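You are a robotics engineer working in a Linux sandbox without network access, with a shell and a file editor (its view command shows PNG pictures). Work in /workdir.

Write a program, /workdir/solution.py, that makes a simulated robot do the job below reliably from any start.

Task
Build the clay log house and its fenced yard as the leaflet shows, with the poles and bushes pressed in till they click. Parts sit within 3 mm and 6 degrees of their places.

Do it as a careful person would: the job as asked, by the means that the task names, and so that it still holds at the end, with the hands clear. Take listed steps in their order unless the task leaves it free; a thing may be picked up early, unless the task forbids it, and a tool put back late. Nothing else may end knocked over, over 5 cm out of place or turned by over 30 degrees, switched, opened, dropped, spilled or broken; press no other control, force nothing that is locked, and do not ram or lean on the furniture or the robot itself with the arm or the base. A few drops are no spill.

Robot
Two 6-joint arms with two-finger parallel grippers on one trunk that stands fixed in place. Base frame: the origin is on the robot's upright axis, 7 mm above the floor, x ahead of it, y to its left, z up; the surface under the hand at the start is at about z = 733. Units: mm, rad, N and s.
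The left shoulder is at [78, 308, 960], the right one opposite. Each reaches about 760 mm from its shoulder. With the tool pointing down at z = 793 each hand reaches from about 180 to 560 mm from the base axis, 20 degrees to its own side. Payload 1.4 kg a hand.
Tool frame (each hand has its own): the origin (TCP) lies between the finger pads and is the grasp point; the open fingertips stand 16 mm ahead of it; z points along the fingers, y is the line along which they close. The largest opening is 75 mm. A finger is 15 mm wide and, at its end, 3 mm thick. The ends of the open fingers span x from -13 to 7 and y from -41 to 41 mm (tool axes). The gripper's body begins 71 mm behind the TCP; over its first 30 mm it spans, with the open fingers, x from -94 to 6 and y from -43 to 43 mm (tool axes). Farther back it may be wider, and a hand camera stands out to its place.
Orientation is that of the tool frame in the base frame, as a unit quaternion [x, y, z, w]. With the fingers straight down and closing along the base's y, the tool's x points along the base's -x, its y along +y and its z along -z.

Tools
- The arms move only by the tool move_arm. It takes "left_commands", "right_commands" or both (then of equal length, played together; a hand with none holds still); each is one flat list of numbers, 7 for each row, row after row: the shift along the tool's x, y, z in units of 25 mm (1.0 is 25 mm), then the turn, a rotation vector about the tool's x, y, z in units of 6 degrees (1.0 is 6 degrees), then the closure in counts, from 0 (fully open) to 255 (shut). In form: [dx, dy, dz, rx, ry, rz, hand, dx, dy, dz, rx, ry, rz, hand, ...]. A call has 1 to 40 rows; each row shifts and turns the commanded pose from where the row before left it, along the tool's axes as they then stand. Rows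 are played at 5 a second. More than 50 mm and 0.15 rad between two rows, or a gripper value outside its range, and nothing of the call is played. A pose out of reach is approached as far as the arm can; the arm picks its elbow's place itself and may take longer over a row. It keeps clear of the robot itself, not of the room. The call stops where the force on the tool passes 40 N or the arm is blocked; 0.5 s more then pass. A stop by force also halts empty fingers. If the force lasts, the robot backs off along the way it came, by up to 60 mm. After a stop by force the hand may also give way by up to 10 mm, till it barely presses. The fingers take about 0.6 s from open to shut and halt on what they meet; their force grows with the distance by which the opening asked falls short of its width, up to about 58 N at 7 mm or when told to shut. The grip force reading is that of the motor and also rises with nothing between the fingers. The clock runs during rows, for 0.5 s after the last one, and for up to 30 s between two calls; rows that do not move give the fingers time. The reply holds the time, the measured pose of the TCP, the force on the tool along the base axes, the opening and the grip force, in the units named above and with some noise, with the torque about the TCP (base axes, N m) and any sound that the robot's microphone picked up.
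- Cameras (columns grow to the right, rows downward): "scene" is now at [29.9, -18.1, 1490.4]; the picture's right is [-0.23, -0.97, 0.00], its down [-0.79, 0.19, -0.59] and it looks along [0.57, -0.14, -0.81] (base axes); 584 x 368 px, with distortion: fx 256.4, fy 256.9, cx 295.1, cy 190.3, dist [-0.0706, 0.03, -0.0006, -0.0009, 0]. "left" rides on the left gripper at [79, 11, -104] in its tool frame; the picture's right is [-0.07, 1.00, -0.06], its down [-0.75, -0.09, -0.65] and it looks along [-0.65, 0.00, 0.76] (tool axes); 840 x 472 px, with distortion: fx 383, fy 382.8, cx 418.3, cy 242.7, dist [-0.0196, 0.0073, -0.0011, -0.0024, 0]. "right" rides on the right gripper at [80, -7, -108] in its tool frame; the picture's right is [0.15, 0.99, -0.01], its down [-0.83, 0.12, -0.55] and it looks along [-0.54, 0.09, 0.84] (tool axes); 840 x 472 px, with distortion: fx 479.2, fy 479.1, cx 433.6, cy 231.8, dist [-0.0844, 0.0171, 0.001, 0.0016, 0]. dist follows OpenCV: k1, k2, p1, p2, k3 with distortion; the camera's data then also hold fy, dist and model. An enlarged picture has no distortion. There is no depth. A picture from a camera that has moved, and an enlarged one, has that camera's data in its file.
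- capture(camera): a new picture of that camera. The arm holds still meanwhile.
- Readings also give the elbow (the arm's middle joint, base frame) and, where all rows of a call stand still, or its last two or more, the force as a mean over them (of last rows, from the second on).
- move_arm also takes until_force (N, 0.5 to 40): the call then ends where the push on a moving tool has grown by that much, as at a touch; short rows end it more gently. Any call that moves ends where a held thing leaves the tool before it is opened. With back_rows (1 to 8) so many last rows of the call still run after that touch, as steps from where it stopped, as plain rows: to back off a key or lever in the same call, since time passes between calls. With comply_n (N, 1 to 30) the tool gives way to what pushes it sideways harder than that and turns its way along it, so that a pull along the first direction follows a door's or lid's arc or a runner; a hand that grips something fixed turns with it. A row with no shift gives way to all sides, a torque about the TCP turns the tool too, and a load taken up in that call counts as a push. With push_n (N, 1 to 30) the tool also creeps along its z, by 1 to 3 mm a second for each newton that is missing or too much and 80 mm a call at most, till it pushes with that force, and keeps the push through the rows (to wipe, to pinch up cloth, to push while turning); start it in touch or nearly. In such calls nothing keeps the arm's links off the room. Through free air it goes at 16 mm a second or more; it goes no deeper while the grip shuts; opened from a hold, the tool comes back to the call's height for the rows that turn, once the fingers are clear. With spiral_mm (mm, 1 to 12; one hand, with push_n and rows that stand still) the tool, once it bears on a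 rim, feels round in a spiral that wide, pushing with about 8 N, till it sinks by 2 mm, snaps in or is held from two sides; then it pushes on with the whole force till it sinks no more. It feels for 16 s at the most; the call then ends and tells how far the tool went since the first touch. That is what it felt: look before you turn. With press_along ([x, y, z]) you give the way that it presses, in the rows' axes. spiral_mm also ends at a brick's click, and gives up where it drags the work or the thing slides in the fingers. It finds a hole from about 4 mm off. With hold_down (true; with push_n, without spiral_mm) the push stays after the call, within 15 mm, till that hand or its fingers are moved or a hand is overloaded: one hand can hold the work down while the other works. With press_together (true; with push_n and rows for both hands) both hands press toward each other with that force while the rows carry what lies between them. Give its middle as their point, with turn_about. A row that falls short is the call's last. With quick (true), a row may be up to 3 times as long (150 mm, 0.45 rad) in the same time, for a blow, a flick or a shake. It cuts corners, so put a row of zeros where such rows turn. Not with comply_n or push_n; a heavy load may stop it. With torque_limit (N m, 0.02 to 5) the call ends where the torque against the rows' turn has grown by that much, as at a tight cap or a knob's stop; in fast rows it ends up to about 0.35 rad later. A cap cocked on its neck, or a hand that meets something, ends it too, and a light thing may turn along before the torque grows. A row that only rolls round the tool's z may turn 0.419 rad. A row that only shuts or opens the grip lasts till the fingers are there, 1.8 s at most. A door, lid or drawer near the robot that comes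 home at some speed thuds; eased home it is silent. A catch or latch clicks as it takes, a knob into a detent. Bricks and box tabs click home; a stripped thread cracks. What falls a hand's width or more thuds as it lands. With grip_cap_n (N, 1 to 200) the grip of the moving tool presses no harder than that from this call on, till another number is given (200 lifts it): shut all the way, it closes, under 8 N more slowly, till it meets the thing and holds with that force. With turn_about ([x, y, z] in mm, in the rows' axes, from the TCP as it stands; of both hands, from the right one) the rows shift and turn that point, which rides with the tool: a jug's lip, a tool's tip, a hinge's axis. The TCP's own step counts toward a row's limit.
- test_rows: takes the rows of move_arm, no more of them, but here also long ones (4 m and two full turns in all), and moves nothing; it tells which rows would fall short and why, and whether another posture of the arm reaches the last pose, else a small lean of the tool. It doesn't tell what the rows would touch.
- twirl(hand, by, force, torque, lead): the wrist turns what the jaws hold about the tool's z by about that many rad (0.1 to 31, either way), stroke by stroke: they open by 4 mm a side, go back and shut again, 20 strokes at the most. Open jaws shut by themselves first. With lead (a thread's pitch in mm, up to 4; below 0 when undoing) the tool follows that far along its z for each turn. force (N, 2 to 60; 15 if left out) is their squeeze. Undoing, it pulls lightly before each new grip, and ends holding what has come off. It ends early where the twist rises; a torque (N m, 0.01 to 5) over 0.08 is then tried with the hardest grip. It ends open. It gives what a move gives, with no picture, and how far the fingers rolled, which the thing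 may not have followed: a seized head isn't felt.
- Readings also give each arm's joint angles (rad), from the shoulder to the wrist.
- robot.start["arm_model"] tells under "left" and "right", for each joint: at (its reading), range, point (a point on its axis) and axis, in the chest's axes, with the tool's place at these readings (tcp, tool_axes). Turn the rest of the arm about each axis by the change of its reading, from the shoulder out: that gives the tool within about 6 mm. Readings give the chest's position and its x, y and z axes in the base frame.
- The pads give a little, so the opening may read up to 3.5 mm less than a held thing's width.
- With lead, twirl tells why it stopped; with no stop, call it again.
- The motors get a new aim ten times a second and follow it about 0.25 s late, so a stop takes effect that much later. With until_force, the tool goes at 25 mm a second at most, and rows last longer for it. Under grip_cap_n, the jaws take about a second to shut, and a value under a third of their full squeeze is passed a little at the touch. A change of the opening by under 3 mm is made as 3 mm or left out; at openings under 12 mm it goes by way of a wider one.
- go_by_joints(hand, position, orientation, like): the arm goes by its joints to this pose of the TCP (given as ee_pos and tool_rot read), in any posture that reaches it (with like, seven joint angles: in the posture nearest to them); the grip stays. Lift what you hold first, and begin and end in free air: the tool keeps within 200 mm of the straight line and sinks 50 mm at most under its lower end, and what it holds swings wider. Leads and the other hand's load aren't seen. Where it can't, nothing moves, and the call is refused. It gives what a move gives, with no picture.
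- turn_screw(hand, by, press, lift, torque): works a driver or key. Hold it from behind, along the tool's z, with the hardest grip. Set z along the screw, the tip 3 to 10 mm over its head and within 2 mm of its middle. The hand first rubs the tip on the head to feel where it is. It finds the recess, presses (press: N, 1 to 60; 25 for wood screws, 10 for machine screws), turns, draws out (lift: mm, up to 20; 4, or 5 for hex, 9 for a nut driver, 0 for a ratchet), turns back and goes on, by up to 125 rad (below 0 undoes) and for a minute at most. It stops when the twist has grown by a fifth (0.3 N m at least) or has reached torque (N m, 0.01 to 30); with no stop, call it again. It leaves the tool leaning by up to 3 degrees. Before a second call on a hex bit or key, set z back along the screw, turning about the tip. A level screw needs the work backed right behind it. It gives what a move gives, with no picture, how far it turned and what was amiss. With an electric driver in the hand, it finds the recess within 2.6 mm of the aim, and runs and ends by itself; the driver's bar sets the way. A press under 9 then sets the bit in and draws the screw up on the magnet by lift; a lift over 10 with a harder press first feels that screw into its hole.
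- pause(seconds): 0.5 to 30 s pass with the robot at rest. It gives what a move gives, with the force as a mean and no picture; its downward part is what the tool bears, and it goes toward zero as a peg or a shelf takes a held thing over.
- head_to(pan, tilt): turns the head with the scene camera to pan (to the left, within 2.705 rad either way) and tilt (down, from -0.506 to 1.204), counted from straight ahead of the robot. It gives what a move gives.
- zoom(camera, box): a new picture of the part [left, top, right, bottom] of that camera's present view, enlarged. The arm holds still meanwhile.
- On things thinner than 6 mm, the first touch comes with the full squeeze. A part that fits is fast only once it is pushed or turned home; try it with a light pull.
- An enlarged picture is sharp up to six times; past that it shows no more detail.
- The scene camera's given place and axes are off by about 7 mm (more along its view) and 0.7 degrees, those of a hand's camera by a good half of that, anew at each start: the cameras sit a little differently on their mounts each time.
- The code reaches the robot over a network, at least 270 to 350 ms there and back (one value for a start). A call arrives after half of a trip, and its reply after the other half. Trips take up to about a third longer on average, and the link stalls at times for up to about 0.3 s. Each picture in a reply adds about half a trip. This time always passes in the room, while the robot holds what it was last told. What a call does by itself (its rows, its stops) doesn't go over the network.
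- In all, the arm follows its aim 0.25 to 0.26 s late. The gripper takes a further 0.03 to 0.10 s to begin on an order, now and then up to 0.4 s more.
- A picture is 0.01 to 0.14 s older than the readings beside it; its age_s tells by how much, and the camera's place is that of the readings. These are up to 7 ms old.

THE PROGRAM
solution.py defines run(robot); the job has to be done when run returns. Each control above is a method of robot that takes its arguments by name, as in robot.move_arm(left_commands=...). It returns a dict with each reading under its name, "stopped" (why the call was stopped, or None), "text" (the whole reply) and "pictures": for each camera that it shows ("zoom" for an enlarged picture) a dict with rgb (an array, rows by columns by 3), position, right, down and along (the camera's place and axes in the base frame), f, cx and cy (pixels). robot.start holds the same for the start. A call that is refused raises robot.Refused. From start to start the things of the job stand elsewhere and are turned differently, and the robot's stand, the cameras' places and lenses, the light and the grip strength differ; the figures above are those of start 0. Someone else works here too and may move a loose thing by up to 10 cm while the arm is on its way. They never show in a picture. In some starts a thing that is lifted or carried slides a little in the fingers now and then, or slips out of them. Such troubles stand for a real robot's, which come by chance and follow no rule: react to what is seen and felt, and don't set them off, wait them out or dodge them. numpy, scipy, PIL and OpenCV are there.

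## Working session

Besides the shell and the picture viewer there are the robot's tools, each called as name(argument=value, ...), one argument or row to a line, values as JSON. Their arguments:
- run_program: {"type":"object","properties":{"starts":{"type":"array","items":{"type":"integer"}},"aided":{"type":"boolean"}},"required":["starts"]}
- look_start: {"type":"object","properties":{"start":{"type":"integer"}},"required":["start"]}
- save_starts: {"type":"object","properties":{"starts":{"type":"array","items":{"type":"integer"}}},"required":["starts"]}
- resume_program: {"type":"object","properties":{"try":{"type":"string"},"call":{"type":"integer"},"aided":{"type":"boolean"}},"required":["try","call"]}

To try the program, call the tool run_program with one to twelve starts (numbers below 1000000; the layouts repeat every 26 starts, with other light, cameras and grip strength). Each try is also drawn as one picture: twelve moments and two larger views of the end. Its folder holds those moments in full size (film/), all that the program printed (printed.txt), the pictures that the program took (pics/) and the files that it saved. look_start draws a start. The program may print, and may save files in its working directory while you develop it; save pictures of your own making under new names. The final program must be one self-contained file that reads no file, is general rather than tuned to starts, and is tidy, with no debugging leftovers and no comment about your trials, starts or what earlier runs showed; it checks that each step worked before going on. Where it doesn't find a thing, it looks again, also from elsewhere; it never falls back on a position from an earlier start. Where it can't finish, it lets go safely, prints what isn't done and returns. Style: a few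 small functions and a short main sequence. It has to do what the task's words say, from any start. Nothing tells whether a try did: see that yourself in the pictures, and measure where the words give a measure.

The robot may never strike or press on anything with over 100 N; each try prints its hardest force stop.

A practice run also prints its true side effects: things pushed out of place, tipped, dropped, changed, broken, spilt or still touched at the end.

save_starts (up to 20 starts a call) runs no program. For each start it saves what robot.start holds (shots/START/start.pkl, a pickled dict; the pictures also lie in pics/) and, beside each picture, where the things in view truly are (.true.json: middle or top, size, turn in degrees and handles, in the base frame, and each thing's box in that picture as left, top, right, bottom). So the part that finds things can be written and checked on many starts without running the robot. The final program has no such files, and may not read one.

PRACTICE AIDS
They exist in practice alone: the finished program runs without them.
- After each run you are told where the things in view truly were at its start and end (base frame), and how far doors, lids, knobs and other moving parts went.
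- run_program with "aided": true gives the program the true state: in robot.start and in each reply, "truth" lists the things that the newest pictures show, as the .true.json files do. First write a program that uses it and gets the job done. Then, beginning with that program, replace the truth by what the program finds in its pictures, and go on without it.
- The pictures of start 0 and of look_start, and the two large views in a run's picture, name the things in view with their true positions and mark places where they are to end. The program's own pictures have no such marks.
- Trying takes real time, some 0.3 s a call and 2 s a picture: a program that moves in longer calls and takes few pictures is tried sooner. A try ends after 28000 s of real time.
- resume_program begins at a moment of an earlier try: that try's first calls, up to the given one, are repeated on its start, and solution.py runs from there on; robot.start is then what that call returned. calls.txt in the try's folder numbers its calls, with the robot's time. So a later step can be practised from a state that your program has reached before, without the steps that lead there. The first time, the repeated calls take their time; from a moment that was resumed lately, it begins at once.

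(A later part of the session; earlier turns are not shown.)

```bash
cd /workdir && cat src/a_geometry.py src/g_plans.py
```

```text
"""Builds the clay log house and its fenced yard, in the leaflet's order.

The head camera finds the lawn and the parts. The lawn's speckles then serve as the target that calibrates both
arms and that ties each close picture to the work. One hand carries a part, the other watches it from the side.
Lengths are in mm, joint angles in rad, other angles in degrees. Poses are 4 x 4 matrices.
"""
from collections import Counter, namedtuple
from contextlib import suppress
from functools import cached_property, lru_cache
from itertools import chain, permutations, product

import cv2
import numpy as np
from numpy.linalg import inv, norm
from scipy.optimize import least_squares
from scipy.spatial.transform import Rotation


class Trouble(Exception):
    """A step did not work out."""


class Lost(Trouble):
    """Something is not where it was thought to be."""


class Stuck(Trouble):
    """The arms have no way to do a step."""


# ---------------------------------------------------------------- poses

def shift(x=0.0, y=0.0, z=0.0):
    pose = np.eye(4)
    pose[:3, 3] = x, y, z
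    return pose


def turn(axis, degrees):
    i, j = {'x': (1, 2), 'y': (2, 0), 'z': (0, 1)}[axis]
    pose, angle = np.eye(4), np.radians(degrees)
    pose[i, i] = pose[j, j] = np.cos(angle)
    pose[j, i], pose[i, j] = np.sin(angle), -np.sin(angle)
    return pose


def twist(vector):
    """The pose that a shift and a rotation vector stand for."""
    pose = shift(*vector[:3])
    pose[:3, :3] = cv2.Rodrigues(np.radians(vector[3:6]))[0]
    return pose


def untwist(pose):
    return np.r_[pose[:3, 3], np.degrees(Rotation.from_matrix(pose[:3, :3]).as_rotvec())]


def apply(pose, points):
    return np.asarray(points, float) @ pose[:3, :3].T + pose[:3, 3]


def nudged(pose, vector):
    """The pose, shifted and turned about its own origin along the outer axes."""
    return shift(*pose[:3, 3]) @ twist(vector) @ shift(*-pose[:3, 3]) @ pose


def difference(pose, other):
    """The nudge that takes other to pose."""
    return np.r_[pose[:3, 3] - other[:3, 3], untwist(pose @ inv(other))[3:]]


def heading(vector):
    return np.degrees(np.arctan2(vector[1], vector[0]))


def upright(pose):
    return shift(*pose[:3, 3]) @ turn('z', heading(pose[:, 0]))


def unit(vectors):
    return vectors / np.maximum(norm(vectors, axis=-1, keepdims=True), 1e-9)


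DOWN = turn('y', 180)


# ---------------------------------------------------------------- keeping clear

FACETS = unit(np.array([(x, y, z) for x, y, z in product((-3, 0, 3), (-3, 0, 3), (-4, 0, 4))
                        if 0 < np.count_nonzero((x, y, z)) < 3], float))


@lru_cache(None)
def extents(kind):
    return (np.vstack(pieces_of(kind, np.eye(4))) @ FACETS.T).max(0)


@lru_cache(None)
def hand_balls(opening):
    """Middles and radii of balls that fill the fingers, the gripper's body and the camera."""
    balls = [(-44, 0, -140, 45), (*CAMERA, 30), (35, 0, -125, 25), *product((-62, -26), (-32, 32), [-100], [36])]
    for z, side in product((14.5, 11, 7, 2, -4, -11, -19, -28, -38, -50), (-1, 1)):
        radius, back = np.interp(z, (-60, 16), (12.5, 1.5)), np.interp(z, (-60, -32, 16), (-94, -50, -6))
        balls += [(x, side * (opening / 2 + radius), z, radius) for x in np.linspace(back + radius, 7 - radius, 5)]
    return np.array(balls)


def arm_balls(arm, angles, opening):
    balls, links = hand_balls(round(opening)), arm.links(angles)
    limbs = np.linspace(links[:-1], links[1:], 5)[1:].reshape(-1, 3)
    return np.vstack([np.c_[apply(arm.forward(angles), balls[:, :3]), balls[:, 3]], np.insert(limbs, 3, 45, 1)])


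def hand_pieces(tool, width):
    """The fingers and the gripper's body, for hiding in pictures."""
    finger = np.vstack([block((back, 7), (0, thick), (z,)) for back, thick, z in ((-7, 3, 16), (-50, 17, -32))])
    root = np.vstack([finger[4:], block((-94, 7), (0, 28), (-60, -75))])
    jaws = [(piece + (0, width / 2 + 0.5, 0)) * (1, side, 1) for piece in (finger, root) for side in (-1, 1)]
    return [apply(tool, piece) for piece in (*jaws, block((-94, 6), (-45, 45), (-71, -110)))]


def screens(thing, others, eye):
    """What of the other things may stand between a thing and an eye."""
    corners, eye, found = np.vstack(pieces_of(thing.kind, np.eye(4))), apply(inv(thing.pose), eye), []
    for piece, axis in product(all_pieces(others), np.vstack([np.eye(3), -np.eye(3)])):
        piece, level = apply(inv(thing.pose), piece), (corners @ axis).max()
        if eye @ axis > level and (piece @ axis).max() > level:
            found.append(apply(thing.pose, piece + np.outer((level - piece @ axis).clip(0), axis)))
    return found


def gap_between(balls, others):
    return (norm(balls[:, None, :3] - others[:, :3], axis=2) - balls[:, 3:] - others[:, 3]).min(1)


class Obstacles:
    """Things, each wrapped in a few planes; they may be taken to give by some mm."""

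    def __init__(self, things, left_out=None, give=0):
        self.planes = np.array([np.c_[FACETS, give - extents(thing.kind)] @ inv(thing.pose)
                                for thing in things if thing is not left_out])

    def gaps(self, points):
        return (self.planes @ np.insert(points, 3, 1, 1).T).max(1).min(0)

    def clearance(self, balls):
        """The least gap to any ball; the large ones have to keep farther off."""
        return (self.gaps(balls[:, :3]) - 1.25 * balls[:, 3]).min()

    def bear(self, part):
        """Whether a part touches something without being sunk in it."""
        return bool(self.gaps(np.vstack(part.pieces)).min() < 7 and (self.gaps(part.points + (0, 0, 4)) < -1).mean() < 0.3)


# ---------------------------------------------------------------- choosing grips

GRIPS = {  # thickness, height of the fingertips, and their places along the part
    'lower side wall': (11, 18, (0, -15, 15)), 'window wall': (11, 10, (0, -15, 15)), 'gable': (11, 38, (0, -14, 14)),
    'plain end wall': (11, 19, (0, -20, 20)), 'doorway wall': (11, 19, (-21, 21)), 'door': (6, 9, (0,)),
    'short fence': (6.4, 9, (0,)), 'long fence': (6.4, 6, (-11, 11)), 'pole': (12, 36, (0,)), 'dowel': (4, 22, (0,)),
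    'beam': (10, 1.5, (0, -10, 10)), 'roof half': (12, 49.5, (0, -10, 10)), 'bush': (22, 12, (0,))}
ALONG, UPWARD = turn('z', 90), turn('x', 90)
PINCHES = {  # more places for the fingers, to lift a part that has fallen over and to pass it on; they close along y
    'lower side wall': [(spot @ UPWARD, 36) for spot in pair(17, 0, 18)],
    'window wall': [(spot @ UPWARD, 27) for spot in pair(17, 0, 13.5)],
    **dict.fromkeys(('plain end wall', 'doorway wall'), [(spot @ UPWARD, 36) for spot in pair(24, 0, 18)]),
    'gable': [(shift(z=31) @ UPWARD, 62), *((spot, 11) for spot in pair(28, 0, 18))],
    'door': [(shift(z=-3) @ ALONG, 20), (shift(z=19) @ ALONG, 20), (shift(z=9) @ UPWARD, 34)],
    'short fence': [(shift(z=12) @ ALONG, 47), *((spot @ UPWARD, 39) for spot in pair(19, 0, 11.5))],
    'long fence': [(spot @ UPWARD, width) for x, z, width in ((36, 11.5, 39), (12, 15.5, 24)) for spot in pair(x, 0, z)],
    'pole': [(shift(z=z), 12) for z in (9, 26)],
    'beam': [(spot, 10) for spot in pair(28, 0, 5)],
    'roof half': [(spot, width) for side in (-1, 1) for middle in [shift(0, side * 36, 21) @ turn('x', -side * 37)]
                  for spot, width in ((middle @ ALONG, 50), (middle @ UPWARD, 5))],
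    'bush': [(BALL_MIDDLE @ turn('z', yaw), 22) for yaw in range(0, 180, 30)]}
ROUND, CLICKING, LYING = ('pole', 'bush', 'dowel'), ('pole', 'bush'), ('beam', 'roof half', 'bush')
PITCHES = (-30, -20, -10, 0, 10, 20, 30, 38, 46, 53)


class Grip:
    """The tool's pose in a part's frame, the width that it holds, and how much less sure it is than the best."""

    def __init__(self, pose, width, cost, spare=16):
        self.pose, self.width, self.opening, self.cost = pose, width, min(width + spare, 75), cost

    @cached_property
    def narrow(self):
        """The same with the fingers opened less, for tight places."""
        return Grip(self.pose, self.width, self.cost + 5, 6)


def fingers_at(spot, yaw, pitch, beyond=0):
    """The tool's pose when it comes from above at this yaw and pitch, with the fingertips so far beyond a spot."""
    return spot @ turn('z', yaw) @ turn('y', -pitch) @ DOWN @ shift(z=beyond - 16)


def backed(tool, distance):
    """The pose from which the fingers come to this one: from above if they slide in that way, or else from behind."""
    return shift(z=distance) @ tool if abs(tool[2, 1]) < 0.2 and tool[2, 2] < -0.5 else tool @ shift(z=-distance)


Hold = namedtuple('Hold', 'cost arm grip part pose')  # an arm with a grip on a part that is in this pose


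@lru_cache(None)
def grips_for(kind):
    width, height, offsets = GRIPS[kind]
    if kind == 'bush':
        return [Grip(fingers_at(inv(ball_lying()) @ shift(z=height), yaw, pitch, 4.5), width, 0)
                for yaw in range(0, 360, 15) for pitch in PITCHES]
    grips = [Grip(fingers_at(turn('z', yaw) @ shift(offset, 0, height + abs(pitch) / 12), 0, pitch), width, rank)
             for yaw in range(0, 360, 30 if kind in ROUND else 180) for pitch in PITCHES
             for rank, offset in enumerate(offsets)]
    if kind == 'roof half':
        grips += [Grip(fingers_at(shift(0, y, 42 - 0.75 * abs(y)), yaw, pitch), 50, 8 + abs(y) / 10)
                  for y, yaw, pitch in product((-30, 0, 30), (-90, 90), PITCHES)]
    return grips


@lru_cache(None)
def any_grips(kind):
    """The grips and the pinches, wide and narrow."""
    pinches = [Grip(fingers_at(spot, yaw, pitch, 4.5 - 2.5 * abs(np.sin(np.radians(2 * pitch)))), width, 1)
               for (spot, width), yaw, pitch in product(PINCHES[kind], (0, 180), range(-180, 180, 15))]
    body = np.insert(marks(kind), 3, 2.5, 1)
    grips = grips_for(kind) + [grip for grip in pinches if gap_between(body, finger_balls(grip)).min() > 0]
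    return grips + [grip.narrow for grip in grips]


@lru_cache(None)
def finger_balls(grip):
    """The room that a hand takes up on its way to a grip."""
    balls = hand_balls(round(grip.opening))
    return np.vstack([np.c_[apply(grip.pose @ shift(z=-back), balls[:, :3]), balls[:, 3]] for back in (0, 40)])


def turns_of(kind, pose):
    """The poses that come to the same as this one."""
    return [pose @ turn('z', yaw) for yaw in range(0, 360, 30 if kind in ROUND else 360 if kind == 'roof half' else 180)]


def from_above(tool, leaning=22):
    return tool[2, 2] < -0.5 and abs(tool[2, 1]) < np.sin(np.radians(leaning))


def awkwardness(arm, kind, pose, grip, obstacles, leaning=22):
    """How hard it is to come down to a grip on a part in this pose; infinite where it cannot be done."""
    tool = pose @ grip.pose
    poses, (pitch, lean) = [tool, backed(tool, 50)], np.degrees(np.arcsin(-tool[2, :2].clip(-1, 1)))
    slack = arm.slack(tool) if from_above(tool, leaning) else -1
    if kind in CLICKING and pose[2, 2] > 0.99:  # the command for a firm push lies nearer to the trunk
        slack = min(slack, apply(tool, CAMERA)[0] - 255)
    if slack < 0 or arm.slack(poses[1]) < 0:
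        return np.inf
    balls = np.vstack([arm_balls(arm, arm.inverse(pose), grip.opening) for pose in poses])
    clearance = obstacles.clearance(balls + (0, 0, 4, 0))
    if clearance < 1:
        return np.inf
    return max(0, 25 - slack) / 5 + max(0, 5 - clearance) + ((pitch - 8) / 25) ** 2 + abs(lean) / 5


def cheapest_first(options):
    return sorted((option for option in options if option[0] < np.inf), key=lambda option: option[0])


def all_holds(arms, part, grips=grips_for):
    return [Hold(grip.cost, arm, grip, part, part.pose) for arm in arms for grip in grips(part.kind)]


def carried(holds, poses, obstacles, leaning=22):
    """Those of the holds that also work with the part in one of these poses, the easiest first."""
    found = []
    for hold in holds:
        costs = [awkwardness(hold.arm, hold.part.kind, pose, hold.grip, obstacles, leaning) for pose in poses]
        found.append(hold._replace(cost=hold.cost + min(costs), pose=poses[np.argmin(costs)]))
    return cheapest_first(found)


def takings(arms, things, part, grips=grips_for, give=0):
    """The holds by which a part can be lifted from where it is."""
    obstacles = Obstacles(things, part, give)
    if obstacles.gaps(np.vstack([part.points + (0, 0, height) for height in (16, 30, 45)])).min() < -3:
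        return []
    return carried(all_holds(arms, part, grips), [part.pose], obstacles, 22 if part.kind in ROUND else 50)


def moves(arms, things, parts, targets):
    """The ways to take one of the parts to one of the targets, the easiest first."""
    return cheapest_first(chain(*(carried(takings(arms, things, part), targets, Obstacles(things, part))
                                  for part in parts)))


MEETINGS = np.array([shift(x, y, 970) @ turn('z', yaw) @ turn('x', roll)
                     for roll, x, y, yaw in product((0, -35, 35), (430, 340), (0, -130, 130), range(0, 360, 15))])


@lru_cache(None)
def meeting_slacks(arm, grip):
    return np.array([min(arm.slack(tool), arm.slack(backed(tool, 50)), 40) if tool[2, 2] < 0.3 and tool[0, 2] > -0.5 else 0
                     for tool in MEETINGS @ grip.pose])


def meeting(holds, obstacles):
    """A pose of the part in which two hands can have these holds on it at once, or None."""
    def apart(balls):
        return gap_between(*(some * (1, 1, 1, 1.2) for some in balls)).min() > 3

    if apart(finger_balls(hold.grip) for hold in holds):
        slacks = np.minimum(*(meeting_slacks(hold.arm, hold.grip) for hold in holds))
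        for _, pose in best_first(zip(slacks[slacks > 15], MEETINGS[slacks > 15]))[:9:4]:
            balls = [np.vstack([arm_balls(arm, arm.inverse(backed(pose @ grip.pose, back)), opening)
                                for back, opening in ((0, grip.opening), (25, grip.opening), (50, 75))])
                     for _, arm, grip, *_ in holds]
            if apart(balls) and obstacles.clearance(np.vstack(balls)) > 10:
                return pose
    return None


def passings(holds, onward, obstacles):
    """Ways to pass a part from one of the holds to an onward one, the easiest first; that one has the meeting's pose."""
    for hold, other in sorted(product(holds, onward), key=lambda two: two[0].cost + two[1].cost):
        giving = hold._replace(grip=hold.grip.narrow)
        if hold.arm is not other.arm and (pose := meeting((giving, other), obstacles)) is not None:
            yield hold, other._replace(pose=pose)


def way_across(arms, holds, seats, obstacles):
    """The first passing from hand to hand on a way from one of the holds to a seat, or None. A bush is too small."""
    if not holds or holds[0].part.kind == 'bush':
        return None
    onward = carried(all_holds(arms, holds[0].part), seats, obstacles)
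    for passing in passings(holds, onward, obstacles):
        return passing
    between = [hold for hold in all_holds(arms, holds[0].part, any_grips) if hold.cost < 5 and onward]
    return next((two for two in passings(holds[:12], between, obstacles) if any(passings(two[1:], onward, obstacles))), None)


# ---------------------------------------------------------------- choosing places

def footprint(things, ways=((0, 0),), margin=0):
    """The ground that things cover at these shifts and between them."""
    corners = np.vstack(all_pieces(things))[:, :2].astype(np.float32)
    offsets = np.array(ways)[:, None] + margin * FACETS[:, :2]
    return cv2.convexHull((cv2.convexHull(corners) + offsets.reshape(-1, 2)).reshape(-1, 2).astype(np.float32))


def overlap(ground, other):
    return cv2.intersectConvexConvex(ground, other)[0] > 150


def resting_places(scene, part, lanes, attitude=None):
    """Poses, each with a cost, in which a part lies free on the table or the yard rack, outside these lanes."""
    def corners(ground):
        return scene.plan.project(np.insert(ground[:, 0], 2, scene.height, 1)).round().astype(np.int32)

    free, found = (scene.table > scene.paper).astype(np.uint8), []
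    others = [other for other in [scene.lawn, scene.racks[0], *scene.parts] if other is not part]
    for ground in [*lanes, *(footprint([other]) for other in others)]:
        cv2.fillConvexPoly(free, corners(ground), 0)
    cv2.polylines(free, [corners(footprint(scene.racks[1:]))], True, 0, 3)
    room = cv2.distanceTransform(free, cv2.DIST_L2, 3)
    spots = np.array(list(product(range(240, 600, 15), range(-600, 601, 15), [scene.height])))
    if attitude is None:
        attitude = ball_lying() if part.kind == 'bush' else np.eye(4)
    for yaw in range(0, 360, 30):
        rest = turn('z', yaw) @ attitude
        rooms = sample(room, scene.plan.project(spots[:, None] + apply(rest, marks(part.kind)) * (1, 1, 0))).min(1)
        costs = (45 - rooms).clip(0) / 8 + norm(spots - part.pose[:3, 3], axis=1) / 150
        found += [(cost, shift(*spot[:2], scene.support(spot)) @ rest) for cost, spot in zip(costs[rooms > 12], spots[rooms > 12])]
    return cheapest_first(found)


def way_to_rest(holds, places, obstacles, onward=None):
    """The easiest way to lay a part down at one of the places, or None; from there one of the onward holds has to work."""
    best, holds = [], [hold for hold in holds if places and from_above(places[0][1] @ hold.grip.pose)]
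    for cost, pose in places:
        if best and cost + holds[0].cost > best[0].cost - 3:
            break
        near = [[hold for hold in group if 170 < norm((pose[:3, 3] - hold.arm.shoulder)[:2]) < 520][:40]
                for group in (holds, onward or [])]
        there = carried(near[0], [pose], obstacles)[:1] if near[1] or not onward else []
        further = carried(near[1], [pose], obstacles) if there and onward else []
        if there and (further or not onward):
            cost += further[0].cost - onward[0].cost if onward else 0
            best = cheapest_first([*best, there[0]._replace(cost=there[0].cost + cost)])
    return best[0] if best else None


def overreach(arm, kind, pose, ways):
    """By how many mm a part is too far off for an arm, roughly, at each of these shifts."""
    sight = pose[:2, 3] + ways - arm.shoulder[:2]
    lengthwise = 0.7 if kind in ROUND else (unit(sight) @ pose[:2, 0]) ** 2
    return norm(sight, axis=1) - 480 - 75 * lengthwise


def nearer(arms, thing):
    return min(arms, key=lambda arm: norm(thing.pose[:3, 3] - arm.shoulder))


def handy(scene, arm, kind, poses, others, limit):
    """Whether an arm holds a part with ease in one of these poses."""
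    obstacles = Obstacles(scene.fixtures + others)
    return any(grip.cost + awkwardness(arm, kind, pose, grip, obstacles) < limit * 15 / scene.margin
               for grip in grips_for(kind) for pose in poses)


def lawn_ways(scene, arms):
    """Shifts of the lawn, the best first, each with its cost: the arms should reach the places of their parts."""
    ways = np.vstack([(0, 0), list(product(range(310, 450, 10), range(-140, 180, 10))) - scene.lawn.pose[:2, 3]])
    excess, house, fine = [np.full(len(ways), -scene.margin)], scene.house, True
    for kind, place in list(chain(*STEPS))[len(scene.built):]:
        pose = scene.lawn.pose @ place
        source = next((part for part in scene.parts if part.kind == kind == 'bush'), scene.racks[kind not in WALLS])
        excess += [overreach(nearer(arms, source), kind, pose, ways), 255 - pose[0, 3] - ways[:, 0]]
        fine = fine and handy(scene, nearer(arms, source), kind, turns_of(kind, pose), house, 1.5)
        house.append(Thing(kind, pose))
    return rated_ways(ways, np.max(excess, 0) + scene.margin, fine)


def rack_ways(scene, arms, rack):
    """Shifts of a rack, the best first, each with its cost: its parts should come within reach."""
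    ways, arm, parts = np.array(list(product(range(-200, 41, 10), range(-120, 121, 10)))), nearer(arms, rack), scene.riders(rack)
    points = apply(rack.pose @ shift(z=-RACK_TOP), marks('wall rack')) + np.insert(ways, 2, 0, 1)[:, None]
    fouled = (sample(scene.paper | 1 - scene.table, scene.plan.project(points), 1) + (points[..., 0] < 215)).sum(1)
    ways = ways[fouled <= fouled[~ways.any(1)]]
    excess = [overreach(arm, part.kind, part.pose, ways) + scene.margin - 30 for part in parts]
    fine = all(handy(scene, arm, part.kind, [part.pose], [rack], 4) for part in parts)
    return rated_ways(ways, 2 * np.max([np.zeros(len(ways)), *excess], 0), fine)


def rated_ways(ways, excess, fine):
    """A board that is fine where it lies may stay at no cost; very short ways are left out."""
    lengths = norm(ways, axis=1)
    costs = np.where(lengths > 0, excess + lengths / 20 + 8, excess * (not fine))
    return sorted((cost, tuple(way)) for cost, way in zip(costs, ways) if not 0 < norm(way) < 20)


def arrangement(scene, arms):
    """The shifts that bring the lawn and the racks within reach, in an order in which they do not meet."""
    def swept(board, *ways):
        return cv2.convexHull(np.vstack([grounds[board] + np.float32(way) for way in ways]))

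    lawn, best, least = scene.lawn, [], np.inf
    grounds = {board: footprint([board]) for board in (lawn, *scene.racks)}
    options = {rack: rack_ways(scene, arms, rack) for rack in scene.racks}
    for total, way in lawn_ways(scene, arms):
        if total >= least:
            break
        moves = [(lawn, way)]
        for rack in scene.racks:
            for (cost, own), first in product(options[rack], (False, True)):
                beyond = own + 15 * unit(np.array(own))
                if not (any(way) and overlap(swept(lawn, 15 * unit(np.array(way)), way), swept(rack, own if first else (0, 0)))
                        or any(own) and overlap(swept(rack, beyond - own, beyond), swept(lawn, (0, 0) if first else way))):
                    moves.insert(0 if first else len(moves), (rack, own))
                    total += cost
                    break
        if len(moves) == 3 and total < least:
            best, least = moves, total
    return [(board, np.array(way)) for board, way in best if any(way)]
```

```bash
cd /workdir && cat src/e_arm.py
```

```text
# ---------------------------------------------------------------- the arms

UPPER_ARM, FOREARM, FOREARM_BEND, WRIST = 264, 252.24, 0.2402, 74
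HAND, CAMERA = shift(44, 0, 166.3), (85, 0, -115)
JOINT_LOW = np.array([-2.58, -1.53, 0.3, -1.53, 0.04, -2.05])
JOINT_HIGH = np.array([3.0, 2.05, 3.05, 1.53, 3.1, 2.05])
STIFFNESS = np.array([80e3, 80e3, 80e3, 10e3, 10e3, 10e3])  # N mm / rad
LAG = np.array([0.005, 0.013, 0.006, 0.006, 0.010, 0.007])  # by which friction holds the joints back
RUN_UP = np.array([0.012, 0, 0.012, 0.025, 0.025, 0.025])  # which gets them all moving
PLAY = np.array([0.0015, 0.004, 0.002, 0.008, 0.008, 0.005])  # within which it is of no use to correct them


class Arm:
    """One arm with its gripper and camera. Poses and angles are the true ones unless they are called read."""

    def __init__(self, robot, name):
        self.robot, self.name = robot, name
        self.side = 1 if name == 'right' else -1
        self.shoulder = self.read_shoulder = np.array([60, -300 * self.side, 960.0])
        self.offsets = np.zeros(6)
        self.opening, self.clicks = 75, 0
        self.note(robot.start)
        self.command = self.read
        camera = as_view(robot.start['pictures'][name])
        self.lens = camera.lens
        self.mount = self.read_mount = inv(self.read) @ camera.pose

    def links(self, angles):
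        """The shoulder, the elbow and the two wrist joints."""
        slopes = np.cumsum(angles[1:4]) - [0, FOREARM_BEND, 0]
        steps = np.c_[np.sin(slopes), np.zeros(3), np.cos(slopes)] * [[UPPER_ARM], [FOREARM], [WRIST]]
        swing = turn('z', np.degrees(self.side * angles[0]))
        return self.shoulder + apply(swing, np.cumsum([(20, 0, 0), *steps], 0))

    def forward(self, angles):
        swing, *pitches, lean, roll = np.degrees(angles)
        wrist = shift(*self.links(angles)[-1]) @ turn('z', self.side * swing) @ turn('y', sum(pitches))
        return wrist @ turn('x', self.side * (lean - 90)) @ turn('z', self.side * roll) @ HAND

    def inverse(self, pose):
        """The joint angles for a pose; one that is too far off is drawn in at its height."""
        x, y, z = apply(pose, -HAND[:3, 3]) - self.shoulder
        axes = turn('z', -heading((x, y))) @ pose
        pitch = np.arctan2(axes[0, 2], axes[2, 2]) % (2 * np.pi)
        up = np.clip(z - WRIST * np.cos(pitch), -500, 500)
        out = min(np.hypot(x, y) - 20 - WRIST * np.sin(pitch), np.sqrt(513 ** 2 - up ** 2))
        bend = np.arccos(max((out ** 2 + up ** 2 - UPPER_ARM ** 2 - FOREARM ** 2) / (2 * UPPER_ARM * FOREARM), -1))
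        upper = np.arctan2(out, up) - np.arctan2(FOREARM * np.sin(bend), UPPER_ARM + FOREARM * np.cos(bend))
        lean, roll = -np.arcsin(np.clip(axes[1, 2], -1, 1)), np.arctan2(axes[1, 0], axes[1, 1])
        return np.array([self.side * np.arctan2(y, x), upper, bend + FOREARM_BEND,
                         pitch - upper - bend - FOREARM_BEND, np.pi / 2 + self.side * lean, self.side * roll])

    def camera_room(self, angles):
        """How far the camera stays from the upper arm."""
        upper_arm = np.linspace(*self.links(angles)[:2], 9)
        return norm(upper_arm - apply(self.forward(angles), CAMERA), axis=1).min() - 85

    def slack(self, pose):
        """How many mm a pose lies within the arm's reach; a joint's limit counts like a lever of 200 mm."""
        angles = self.inverse(pose)
        links = self.links(angles)
        stretch = 506 - norm(links[2] - links[0]) - norm(links[3] - apply(pose, -HAND[:3, 3]))
        least = min(stretch, 200 * (np.minimum(angles - JOINT_LOW, JOINT_HIGH - angles).min() - 0.08))
        return least if least < 0 else min(least, self.camera_room(angles))

    def jacobian(self, angles, held=np.eye(4)):
        """How a pose that rides with the tool is nudged by each joint."""
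        here = self.forward(angles) @ held
        return np.array([difference(self.forward(angles + step) @ held, here) for step in 1e-5 * np.eye(6)]).T / 1e-5

    def adjust(self, errors):
        """Takes on the errors of the six joints (degrees), of the camera's mount (a twist) and of the shoulder."""
        self.offsets, self.mount = np.radians(errors[:6]), self.read_mount @ twist(errors[6:12])
        change = self.read_shoulder + errors[12:] - self.shoulder
        self.shoulder = self.shoulder + change
        self.read, self.command = shift(*change) @ self.read, shift(*change) @ self.command

    def note(self, reply):
        self.reply = reply
        self.clicks += 'snap' in reply.get('text', '')
        self.read = self.forward(np.delete(reply[self.name + '_joint angles'], 2))
        self.read[:3, 3] = reply[self.name + '_ee_pos'] + self.shoulder - self.read_shoulder
        self.width = reply[self.name + '_grip_width']

    @property
    def angles(self):
        return self.inverse(self.read) + self.offsets

    @property
    def pose(self):
        return self.forward(self.angles)

    @property
    def aim(self):
        """The joint angles last commanded."""
        return self.inverse(self.command) + self.offsets

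    def jump(self, angles):
        """Goes quickly by the joints through free air."""
        target = self.forward(angles - self.offsets)
        position = target[:3, 3] - self.shoulder + self.read_shoulder
        try:
            self.note(self.robot.go_by_joints(hand=self.name, position=position.tolist(),
                                              orientation=Rotation.from_matrix(target[:3, :3]).as_quat().tolist(),
                                              like=np.insert(angles - self.offsets, 2, 0).tolist()))
            self.command = target
        except self.robot.Refused:
            self.play([angles])
        self.heed()

    def heed(self):
        if self.reply['stopped'] or 'out of reach' in self.reply['text']:
            self.command = self.read
            raise Trouble(self.reply['stopped']) if self.reply['stopped'] else Stuck(f'the {self.name} arm falls short')

    def play(self, path, **options):
        """Goes through a list of joint angles, one row each, or more where a step is too long for one."""
        rows = []
        for last, angles in zip([self.aim, *path], path):
            for count in range(2, 200):
                poses = [self.forward(between - self.offsets) for between in np.linspace(last, angles, count)[1:]]
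                steps = np.array([untwist(inv(a) @ b) for a, b in zip([self.command, *poses], poses)])
                if norm(steps[:, :3], axis=1).max() < 48 and norm(steps[:, 3:], axis=1).max() < 8.4:
                    break
            rows += [[*step[:3] / 25, *step[3:] / 6, round(255 * (1 - self.opening / 75))] for step in steps]
            self.command = poses[-1]
        for first in range(0, len(rows), 40):
            commands = {self.name + '_commands': np.ravel(rows[first:first + 40]).tolist()}
            self.note(self.robot.move_arm(**commands, **options))
            self.heed()

    def leading(self, angles):
        """The command that takes the joints to these angles against their friction."""
        way = np.sign(angles - self.angles)
        lead = way * np.clip((self.aim - self.angles) * way, LAG, 3 * LAG)
        return np.where(abs(angles - self.angles) > PLAY, angles + lead, self.aim)

    def straining(self, angles, force):
        """What has to be added to the command for the soft joints to exert a force."""
        return np.array(force) @ self.jacobian(angles, shift(z=12))[:3] / STIFFNESS

    def line(self, start, goal, step, force=(0, 0, 0)):
        """Commands for a straight way, so many mm a row, at whose end the tool exerts a force."""
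        change = difference(goal, start)
        shares = np.linspace(0, 1, int(max(norm(change) / step, norm(force) / 5)) + 2)
        path = np.array([self.inverse(nudged(start, change * share)) for share in shares])
        lead = LAG * np.clip(np.diff(path, axis=0) * len(path) / 0.01, -1, 1)
        return list(path[1:] + lead + np.outer(shares[1:], self.straining(path[-1], force)))

    def slide(self, goal, step=15, force=(0, 0, 0)):
        self.play(self.line(self.pose, goal, step, force))

    def settle(self, goal, within):
        """Corrects the tool's pose till it is within so many mm and degrees."""
        for _ in range(3):
            if (abs(difference(goal, self.pose)) > within).any():
                self.play([self.leading(self.inverse(goal))])

    def stroke(self, goal, length):
        """Comes straight down to a pose, always with the same run-up, so that the joints trail alike each time."""
        path = [self.inverse(shift(z=height) @ goal) for height in np.arange(0, length + 13, 4)[::-1]]
        run_up = RUN_UP * np.sign(path[0] - path[-1] + 1e-3)
        self.jump(path[0] + run_up)
        self.play([path[1] + run_up / 2, *path[3:]])

    def set_jaws(self, opening):
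        """Takes the strain off the arm, then moves the fingers."""
        strain = abs(self.aim - self.angles).max()
        if strain > 0.03 or not self.opening:
            self.play(list(np.linspace(self.aim, self.angles, int(strain / 0.06) + 2)[1:]))
        self.opening = min(opening, 75)
        self.play([self.aim])

    def haul(self, way, force):
        """Drags or pushes something over the table, with the force that it turns out to need."""
        start, way = self.pose, np.append(way, 0)
        force = force * unit(way)
        for share in [*np.linspace(0, 1, int(norm(way) / 25) + 2)[1:], 1]:
            goal = shift(*share * way) @ start
            angles = self.inverse(goal)
            self.play(list(np.linspace(self.aim, angles + self.straining(angles, force), 5)[1:]))
            force = np.clip(force + 0.12 * difference(goal, self.pose)[:3], -22, 22)

    def look(self, point, radius):
        """A new picture that shows so many mm round a point."""
        whole = View(None, self.lens, self.pose @ self.mount)
        view = enlarge(self.robot, self.name, whole, point, self.lens[1, 2] / radius / whole.scale(point))
        self.read = shift(*self.shoulder - self.read_shoulder) @ view.pose @ inv(self.read_mount)
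        view.pose = self.pose @ self.mount
        return view

    def gazing(self, point, distance, bearing, dip, roll=0):
        """The tool's pose from which the camera sees a point beyond the fingers, along a bearing and downward."""
        camera = shift(*point) @ turn('z', bearing - 90) @ turn('x', -90 - dip) @ shift(z=-distance)
        return camera @ turn('z', 180 + roll) @ turn('x', -10) @ inv(self.mount)

    @property
    def parked(self):
        return shift(330, self.shoulder[1], 1190) @ turn('y', -48) @ DOWN

    def rise(self):
        self.jump(self.inverse(self.parked))


# ---------------------------------------------------------------- calibration

FINGERTIPS = np.array([(6.3, -39, 15.7), (6.3, 39, 15.7)])


def fingertip_rays(views, tool):
    """The directions, in the camera's axes, of the tips of the open fingers, which alone are dull in all views."""
    light = np.max([blur(2.0 * view.rgb.max(2) - view.rgb.min(2), 1) for view in views], 0)
    view, rays = views[-1], []
    for tip, flank in zip(view.project(apply(tool, FINGERTIPS)), view.project(apply(tool, FINGERTIPS - (6, 0, 10)))):
        along = unit(tip - flank)
        offset = np.dstack(np.mgrid[:light.shape[0], :light.shape[1]][::-1]) - tip
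        near = norm(offset, axis=2) < 0.17 * view.lens[0, 0]
        dark = near & (light < np.percentile(light[near], (2, 50)) @ (0.6, 0.4))
        labels = cv2.connectedComponents(dark.astype(np.uint8))[1]
        finger = offset[labels == np.bincount(labels[dark]).argmax()]
        front = (finger @ along).max()
        end = finger[finger @ along > front - 0.005 * view.lens[0, 0]].mean(0)
        rays.append(view.ray(tip + end + along * (front - end @ along)) @ view.pose[:3, :3])
    return np.array(rays)


def varied_postures(arm, point, count):
    """Postures, as unlike as may be, in which the arm looks at a point from high over the table's middle."""
    postures = []
    for x, y, z, roll in product((170, 250, 330, 410), (-30, 50, 130, 210, 290), (1000, 1070, 1140), (-60, -20, 20, 60)):
        sight = point - (x, -arm.side * y, z)
        dip = np.degrees(np.arcsin(-unit(sight)[2]))
        pose = arm.gazing(point, norm(sight), heading(sight), dip, roll)
        angles = arm.inverse(pose)
        if dip > 35 and pose[2, 3] > 910 and arm.slack(pose) > 5 and abs(arm.links(angles)[:, 1]).max() < 340:
            postures.append(angles)
    chosen = [arm.aim]
    for _ in range(count):
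        chosen.append(max(postures, key=lambda angles: norm((angles - chosen) * (2, 2, 1, 1, 1, 0.4), axis=1).min()))
    return sorted(chosen[1:], key=lambda angles: angles[5])


def sightings(arm, lawn):
    """Joint readings, each with the lawn's pose in the camera's frame, and the directions of the fingertips."""
    found, tips = [], []
    arm.adjust(np.zeros(15))
    for number, angles in enumerate(varied_postures(arm, lawn.pose[:3, 3], 9)):
        arm.jump(angles)
        view = arm.look(lawn.pose[:3, 3], 140)
        seen = lawn.seen_in(view)
        if seen is not None:
            found.append((arm.angles, inv(view.pose) @ seen))
        if number % 3 == 2:
            tips.append(arm.look(apply(arm.pose, FINGERTIPS.mean(0)), 38))
    if len(found) < 4:
        raise Trouble(f'the {arm.name} camera does not make out the lawn')
    rays = fingertip_rays(tips, arm.pose)
    arm.rise()
    return found, rays


def calibrate(arms, head, lawn):
    """Finds the errors of the joints' readings and of the cameras' places, with the lawn's true pose."""
    data = [sightings(arm, lawn) for arm in arms]
    by_head, level = lawn.pose, upright(lawn.pose)
    seen = lawn.seen_in(head.look(by_head[:3, 3], 5.5))
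    if seen is None or norm(difference(seen, by_head)) > 3:
        raise Lost('the lawn has moved')

    def misfits(values):
        lawn.pose = level @ shift(*values[30:33]) @ turn('z', values[33])
        out = [values[30:] / (10, 10, 10, 0.8)]
        for arm, (found, rays), errors in zip(arms, data, values[:30].reshape(2, 15)):
            arm.adjust(errors)
            out.append(errors / np.repeat((3, 6, 0.3, 8, 1.5), (6, 3, 3, 2, 1)))
            out.append((unit(apply(inv(arm.mount), FINGERTIPS)) - rays).ravel() / 0.002)
            out += [difference(arm.forward(angles + arm.offsets), lawn.pose @ inv(arm.mount @ seen))
                    / np.repeat((1, 0.2), 3) for angles, seen in found]
        return np.concatenate(out)

    rough = least_squares(misfits, np.zeros(34), loss='soft_l1', f_scale=3, ftol=1e-3).x
    misfits(least_squares(misfits, rough, loss='cauchy', f_scale=3, ftol=1e-4).x)
    head.correction = lawn.pose @ inv(by_head)
```

```bash
cd /workdir && cat src/h_hands.py
```

```text
# ---------------------------------------------------------------- moving about, looking and taking

LOW_VIEWS = [*product((260, 320, 400), (25, 35, 50))]  # the camera's distance and dip
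HIGH_VIEWS = [*product((220, 280), (45, 60, 75)), (340, 35), (420, 35)]


class Hand(Arm):
    """An arm at work in the scene."""

    def __init__(self, robot, name):
        super().__init__(robot, name)
        self.scene = self.other = self.load = self.grip = None
        self.error = np.eye(4)  # takes the arm's poses to where its camera finds them, beside the lawn

    @property
    def tool(self):
        return self.error @ self.pose

    @property
    def held(self):
        return Thing(self.load.kind, self.tool @ self.load.pose)

    @property
    def hold(self):
        slid = norm(untwist(self.load.pose @ self.grip.pose)) > 7
        return Hold(0, self, Grip(inv(self.load.pose) if slid else self.grip.pose, self.grip.width, 0), self.held, None)

    def holding(self, pose):
        """The arm's pose that brings the load to this one."""
        return inv(self.error) @ pose @ inv(self.load.pose)

    def bulk(self):
        """The larger balls that fill the arm."""
        balls = arm_balls(self, self.angles, self.width)
        return balls[balls[:, 3] > 7]

    def room(self, angles, obstacles, others):
        """How far the arm and its load would stay from things and from the other arm."""
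        balls = arm_balls(self, angles, self.width)
        apart = gap_between(balls[balls[:, 3] > 7], others).min()
        if self.load:
            balls = np.vstack([balls, np.insert(apply(self.forward(angles), self.load.points), 3, 0, 1)])
        return min(obstacles.clearance(balls), apart / 2.5 - 5, 4 * self.camera_room(angles) + 10)

    def route(self, goal):
        """The stops on the lowest clear way to a pose, or None."""
        obstacles, others, routes = Obstacles(self.scene.things), self.other.bulk(), []
        for detour, level in product(([], [self.parked]), self.scene.height + np.array([0, 120, 170, 230, 300, 380])):
            up, over = [[shift(z=level - end[2, 3]) @ end] * int(end[2, 3] < level - 15) for end in (self.pose, goal)]
            stops = [self.inverse(pose) for pose in (self.pose, *up, *detour, *over, goal)]
            stops = np.clip(stops, JOINT_LOW + 0.06, JOINT_HIGH - 0.06)
            path = np.linspace(stops[:-1], stops[1:], 14, axis=1).reshape(-1, 6)
            rooms = np.array([self.room(angles, obstacles, others) for angles in path])
            ends = [rooms[k] - 3 + 60 * norm(path - path[k], axis=1) for k in (0, -1)]
            lack = max(0, (np.min(ends, 0).clip(max=25) - rooms).max())
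            if lack == 0 or rooms.min() > min(0, rooms[0] - 3):
                routes.append((lack + bool(self.load) * max(self.forward(stop)[2, 3] for stop in stops) / 25, stops[1:]))
            if lack == 0:
                break
        return cheapest_first(routes)[0][1] if routes else None

    def travel(self, *goals):
        """Goes to the first of these poses to which there is a way."""
        for goal in goals:
            stops = [] if norm(difference(goal, self.pose)) < 12 else self.route(goal)
            if stops is not None:
                for angles in stops:
                    self.jump(angles)
                return
        raise Stuck(f'the {self.name} arm finds no clear way')

    def park(self):
        self.travel(self.parked)

    def give_way(self):
        if not self.load:
            self.park()

    def viewpoints(self, thing, earlier, stands):
        """Poses from which the camera sees a thing well, and from another side than these earlier cameras."""
        points, middle, options = thing.points, thing.middle, []
        others = np.vstack([self.other.bulk() - (0, 0, depth, 0) for depth in (0, 50)])
        obstacles, blinds = Obstacles(self.scene.things), Obstacles(self.scene.things, thing)
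        fingers = arm_balls(self.other, self.other.angles, self.other.width)
        for (distance, dip), bearing in product(stands, range(-180, 180, 15)):
            pose = self.gazing(middle, distance, bearing, dip)
            if self.slack(pose) > 0 and self.room(self.inverse(pose), obstacles, others) > 25:
                eye = apply(pose, self.mount[:3, 3])
                sights = (points[:, None] + unit(eye - middle) * np.arange(12, distance, 14)[:, None]).reshape(-1, 3)
                gaps = gap_between(np.insert(sights, 3, 3, 1), fingers[fingers[:, 3] > 4])
                free = (np.minimum(blinds.gaps(sights), gaps).reshape(len(points), -1) > 0).all(1)
                alike = np.cos(np.radians([heading(middle - camera[:3, 3]) - bearing for camera in earlier]))
                options.append((5 * free.mean() - (3 + 0.7 * alike) @ alike ** 4 - distance / 200 - dip / 60
                                - 0.3 * norm(self.inverse(pose) - self.angles), pose))
        return [pose for _, pose in best_first(options)[:8]]

    def face(self, thing, earlier, stands):
        """Goes to a good viewpoint, or as near to one as it can."""
        with suppress(Stuck):
            self.travel(*self.viewpoints(thing, earlier, stands))

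    def picture(self, points):
        """A picture that takes in these points."""
        whole = View(None, self.lens, self.pose @ self.mount)
        pixels = whole.project(points).clip(0, 2 * self.lens[:2, 2])
        middle = whole.pose[:3, 3] + 200 * whole.ray((pixels.min(0) + pixels.max(0)) / 2)
        return self.look(middle, (np.ptp(pixels, axis=0) / (3.5, 2) + 1).max() / whole.scale(middle))

    def screened(self, view, thing, left_out=None):
        """The picture with the hands and whatever stands before a thing marked."""
        others = [other for other in self.scene.house[1:] + self.scene.parts if other not in (thing, left_out)]
        view.hide(screens(thing, others + self.scene.fixtures[1:2], view.pose[:3, 3])
                  + hand_pieces(view.pose @ inv(self.mount), self.width)
                  + hand_pieces(self.other.tool, self.other.width))
        return view

    def close_up(self, part, margin=25):
        return self.screened(self.picture(np.vstack(part.points[:, None] + margin * FACETS)), part)

    def lawn_view(self, thing):
        """A picture of a thing over the lawn, with the camera located by the lawn; None if that fails."""
        lawn = self.scene.lawn
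        view = self.picture(np.vstack([*thing.pieces, *lawn.pieces]))
        seen = lawn.seen_in(view)
        DBG(' lawn', self.name, None if seen is None else difference(seen, lawn.pose))
        if seen is None:
            return None
        if norm(difference(seen, lawn.pose)) > 12:
            self.scene.move(lawn, seen)
            raise Lost('the lawn has moved')
        self.error = lawn.pose @ inv(seen)
        view.pose = self.error @ view.pose
        return view

    def examine(self, part, grip):
        """Finds a part's exact pose from two sides, and stays before it."""
        least = 0.2 if part.kind in ('roof half', 'bush') or part is self.scene.latest else 0.36
        before, self.scene.latest = backed(part.pose @ grip.pose, 50), part
        self.other.give_way()
        self.face(part, [before @ self.mount], HIGH_VIEWS)
        views = [self.close_up(part)]
        self.travel(before)
        views.append(self.close_up(part))
        spread = np.sqrt(np.square([(6, 6, 2.5), (4, 4, 5)]) @ part.pose[:3, :3] ** 2).ravel()
        score, found = located(views, part, spread, self.scene.support(part.middle))
        if score < least * 0.93 ** self.scene.setbacks:
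            raise Lost(f'the {part.kind} is not where it was')
        part.pose = knob_up(face_on(views, found.pose), found.pose) if part.kind == 'door' else found.pose

    def seek(self, part):
        """Looks for a part that may have come to lie in any way, under or near its last place; tells if it is found."""
        drop, obstacles = part.middle[2] - self.scene.support(part.middle), Obstacles(self.scene.things, part)
        fallen, views = Thing(part.kind, shift(z=min(20 - drop, 0)) @ part.pose), []
        straight = [shift(z=-depth) @ part.pose for depth in np.arange(0, drop + 1, 20)]
        self.other.give_way()
        for _ in range(3):
            self.face(fallen, [view.pose for view in views], HIGH_VIEWS[3:])
            views.append(self.scene.balanced(self.close_up(fallen, 80)))
            options = [(0, None)]
            for view in views:
                view.hide(all_pieces(thing for thing in self.scene.house[1:] + self.scene.parts if thing is not part))
            for pose in either_way(part.kind, straight + tumbled(views[-2:], fallen)) if views[1:] else []:
                guess = Thing(part.kind, pose)
                score, found = located([self.screened(view, guess, part) for view in views[-2:]], guess, (5, 5, 5, 8, 8, 8), 0)
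                options += [(score, found)] * obstacles.bear(found)
            score, found = best_first(options)[0]
            if views[1:]: SOUGHT(self, views[-2:], part, fallen, score, found)
            if score > 0.28:
                part.pose = levelled(found)
                return True
        return False

    def lower(self, tool, opening):
        """Brings the fingers to a pose."""
        self.other.give_way()
        self.travel(backed(tool, 50))
        self.opening = opening
        self.slide(backed(tool, 28), 8)
        self.settle(backed(tool, 28), (2, 2, 2 - 4 * min(tool[2, 2], 0), 2, 2, 2))
        self.slide(tool, 10)
        self.settle(tool, 1.5)

    def lift(self, goal):
        """Draws straight back to a pose, as far as the arm reaches."""
        with suppress(Stuck):
            self.slide(goal, 10)

    def grasp(self, thing, grip):
        self.lower(thing.pose @ grip.pose, grip.opening)
        self.set_jaws(0)
        DBG('gripped', difference(self.pose, thing.pose @ grip.pose), self.width)
        if not -3 < self.width - grip.width < 3:
            raise Lost(f'the fingers miss the {thing.kind}')

    def take(self, part, grip, giver=None):
        self.grasp(part, grip)
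        slip = untwist(inv(self.pose) @ part.pose @ grip.pose) * (1, 0, 1, 0, 1, 0)
        self.load, self.grip, self.error = Thing(part.kind, twist(slip) @ inv(grip.pose)), grip, np.eye(4)
        self.scene.parts.remove(part)
        if giver:
            giver.let_go()
            giver.park()
        else:
            self.lift(shift(z=60) @ self.pose)

    def lay_down(self, pose):
        self.error = np.eye(4)
        self.travel(self.holding(shift(z=50) @ pose))
        self.slide(self.holding(shift(z=10) @ pose), 10)
        self.settle(self.holding(shift(z=8) @ pose), (3, 3, 4, 2, 2, 3))
        self.slide(self.holding(pose), 4, (0, 0, -3))
        self.scene.parts.append(self.held)
        self.let_go()

    def let_go(self):
        self.load = None
        self.set_jaws(self.width + 14)
        self.lift(backed(self.pose, 50))
        self.set_jaws(75)


def levelled(part):
    """A part's pose; a round one that lies on its side is turned about its axis till its y is level."""
    return part.pose @ turn('z', heading(-part.pose[2]) if part.kind in ROUND and part.pose[2, 2] < 0.95 else 0)


def crossing(sights, pose, middle, spread):
    """Where the middle of a part is, near a pose, by its poses in several views."""
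    weight, pull = np.diag(1 / np.square(spread)), np.zeros(3)
    for view, sight in sights:
        ray = unit(apply(sight, middle) - view.pose[:3, 3]) @ pose[:3, :3]
        across = np.eye(3) - np.outer(ray, ray)
        weight, pull = weight + across, pull + across @ (apply(inv(pose) @ sight, middle) - middle)
    return shift(*apply(pose, middle + np.linalg.solve(weight, pull)) - apply(sight, middle)) @ sight


def tumbled(views, part):
    """Likely poses of a part that lies in any way, some way off."""
    kind, middle, options = part.kind, marks(part.kind).mean(0), []
    if kind == 'bush':
        spots = [view.ground(view.pose[:3, 3] + view.ray(heart), part.middle[2]) for view in views
                 for heart in rose_hearts(view, part.middle, 150) if not sample(view.cover, [heart])]
        return distinct([((norm(spots - spot, axis=1) < 18).sum(), shift(*spot) @ inv(BALL_MIDDLE)) for spot in spots], 6)
    rolls = [0] if kind in ('pole', 'beam') else range(0, 360 if kind == 'roof half' else 181, 18)
    rests = attitudes(kind, FALLEN[kind], 5) + attitudes(kind, product(range(-90, 91, 18), rolls), 10)
    poses = [shift(*part.middle - apply(rest, middle)) @ rest for rest in rests]
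    for found in zip(*(sweep(view, kind, poses, 90, 2.5) for view in views)):
        scores, sights = zip(*found)
        pose = crossing(zip(views, sights), sights[0], middle, (40, 40, 40))
        misses = [norm(view.project(apply(pose, middle)) - view.project(apply(sight, middle))) / view.scale(part.middle)
                  for view, sight in zip(views, sights)]
        options.append((np.mean(scores) / (1 + (max(misses) / 8) ** 2), pose))
    return distinct(options, 12)


def located(views, part, spread, floor):
    """A part's pose from close pictures, with its score; it is known to about this spread along its own axes."""
    if part.kind != 'bush':
        return by_outline(views, part, spread, floor)
    sights = [bush_in(view, part.pose, spread[0]) for view in views]
    score, pose = best_first((min(2 * score, 0.6), pose) for score, pose in reversed(sights))[0]
    LOCATED(views, part, spread, floor, Thing('bush', pose), score, sights)
    return (score, Thing('bush', pose)) if score or len(views) == 1 else upturned_bush(views, (pose @ BALL_MIDDLE)[:3, 3])


def upturned_bush(views, middle):
    """A bush near a point that shows its peg and but few of its roses, with its score."""
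    rests = [shift(*middle - (0, 0, 12)) @ turn('z', yaw) @ ball_lying(tilt)
             for yaw in range(0, 360, 15) for tilt in range(85, 180, 13)]
    scores = np.sum([[score for score, _ in sweep(view, 'upturned bush', rests, 16, 1)] for view in views], 0)
    score, found = by_outline(views, Thing('upturned bush', rests[scores.argmax()]), (6, 6, 6, 8, 8, 1), 0)
    hearts = sum(len(rose_hearts(view, found.middle, 15)) for view in views)
    return min(score, 0.35) * (hearts > 1), Thing('bush', found.pose)


def by_outline(views, part, spread, floor):
    middle, spread = shift(*marks(part.kind).mean(0)), np.array(spread)
    foot = min(floor + 1 - part.pose[2, 3], middle[2, 3]) if part.pose[2, 2] > 0.9 else WHOLE
    axis = np.eye(6)[3 + spread[3:].argmax()] * spread
    turned = [part.pose @ middle @ twist(share * axis) @ inv(middle) for share in np.linspace(-2, 2, 7)]
    sights = [search(view, part.kind, turned, 16, 1, foot)[0][1] for view in views]
    guesses = [part.pose] + [crossing(chosen, part.pose, middle[:3, 3], spread[:3])
                             for chosen in [*zip(zip(views, sights)), zip(views, sights)]]
    options = [rated(views, part.kind, guess, spread / 2, foot, 0.3) for guess in guesses]
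    odd = [norm(untwist(inv(part.pose) @ found.pose) / spread) for _, found in options]
    score, found = best_first((score / (1 + (off / 8) ** 2), found) for (score, found), off in zip(options, odd))[0]
    LOCATED(views, part, spread, floor, found, score, options)
    return score, found
```

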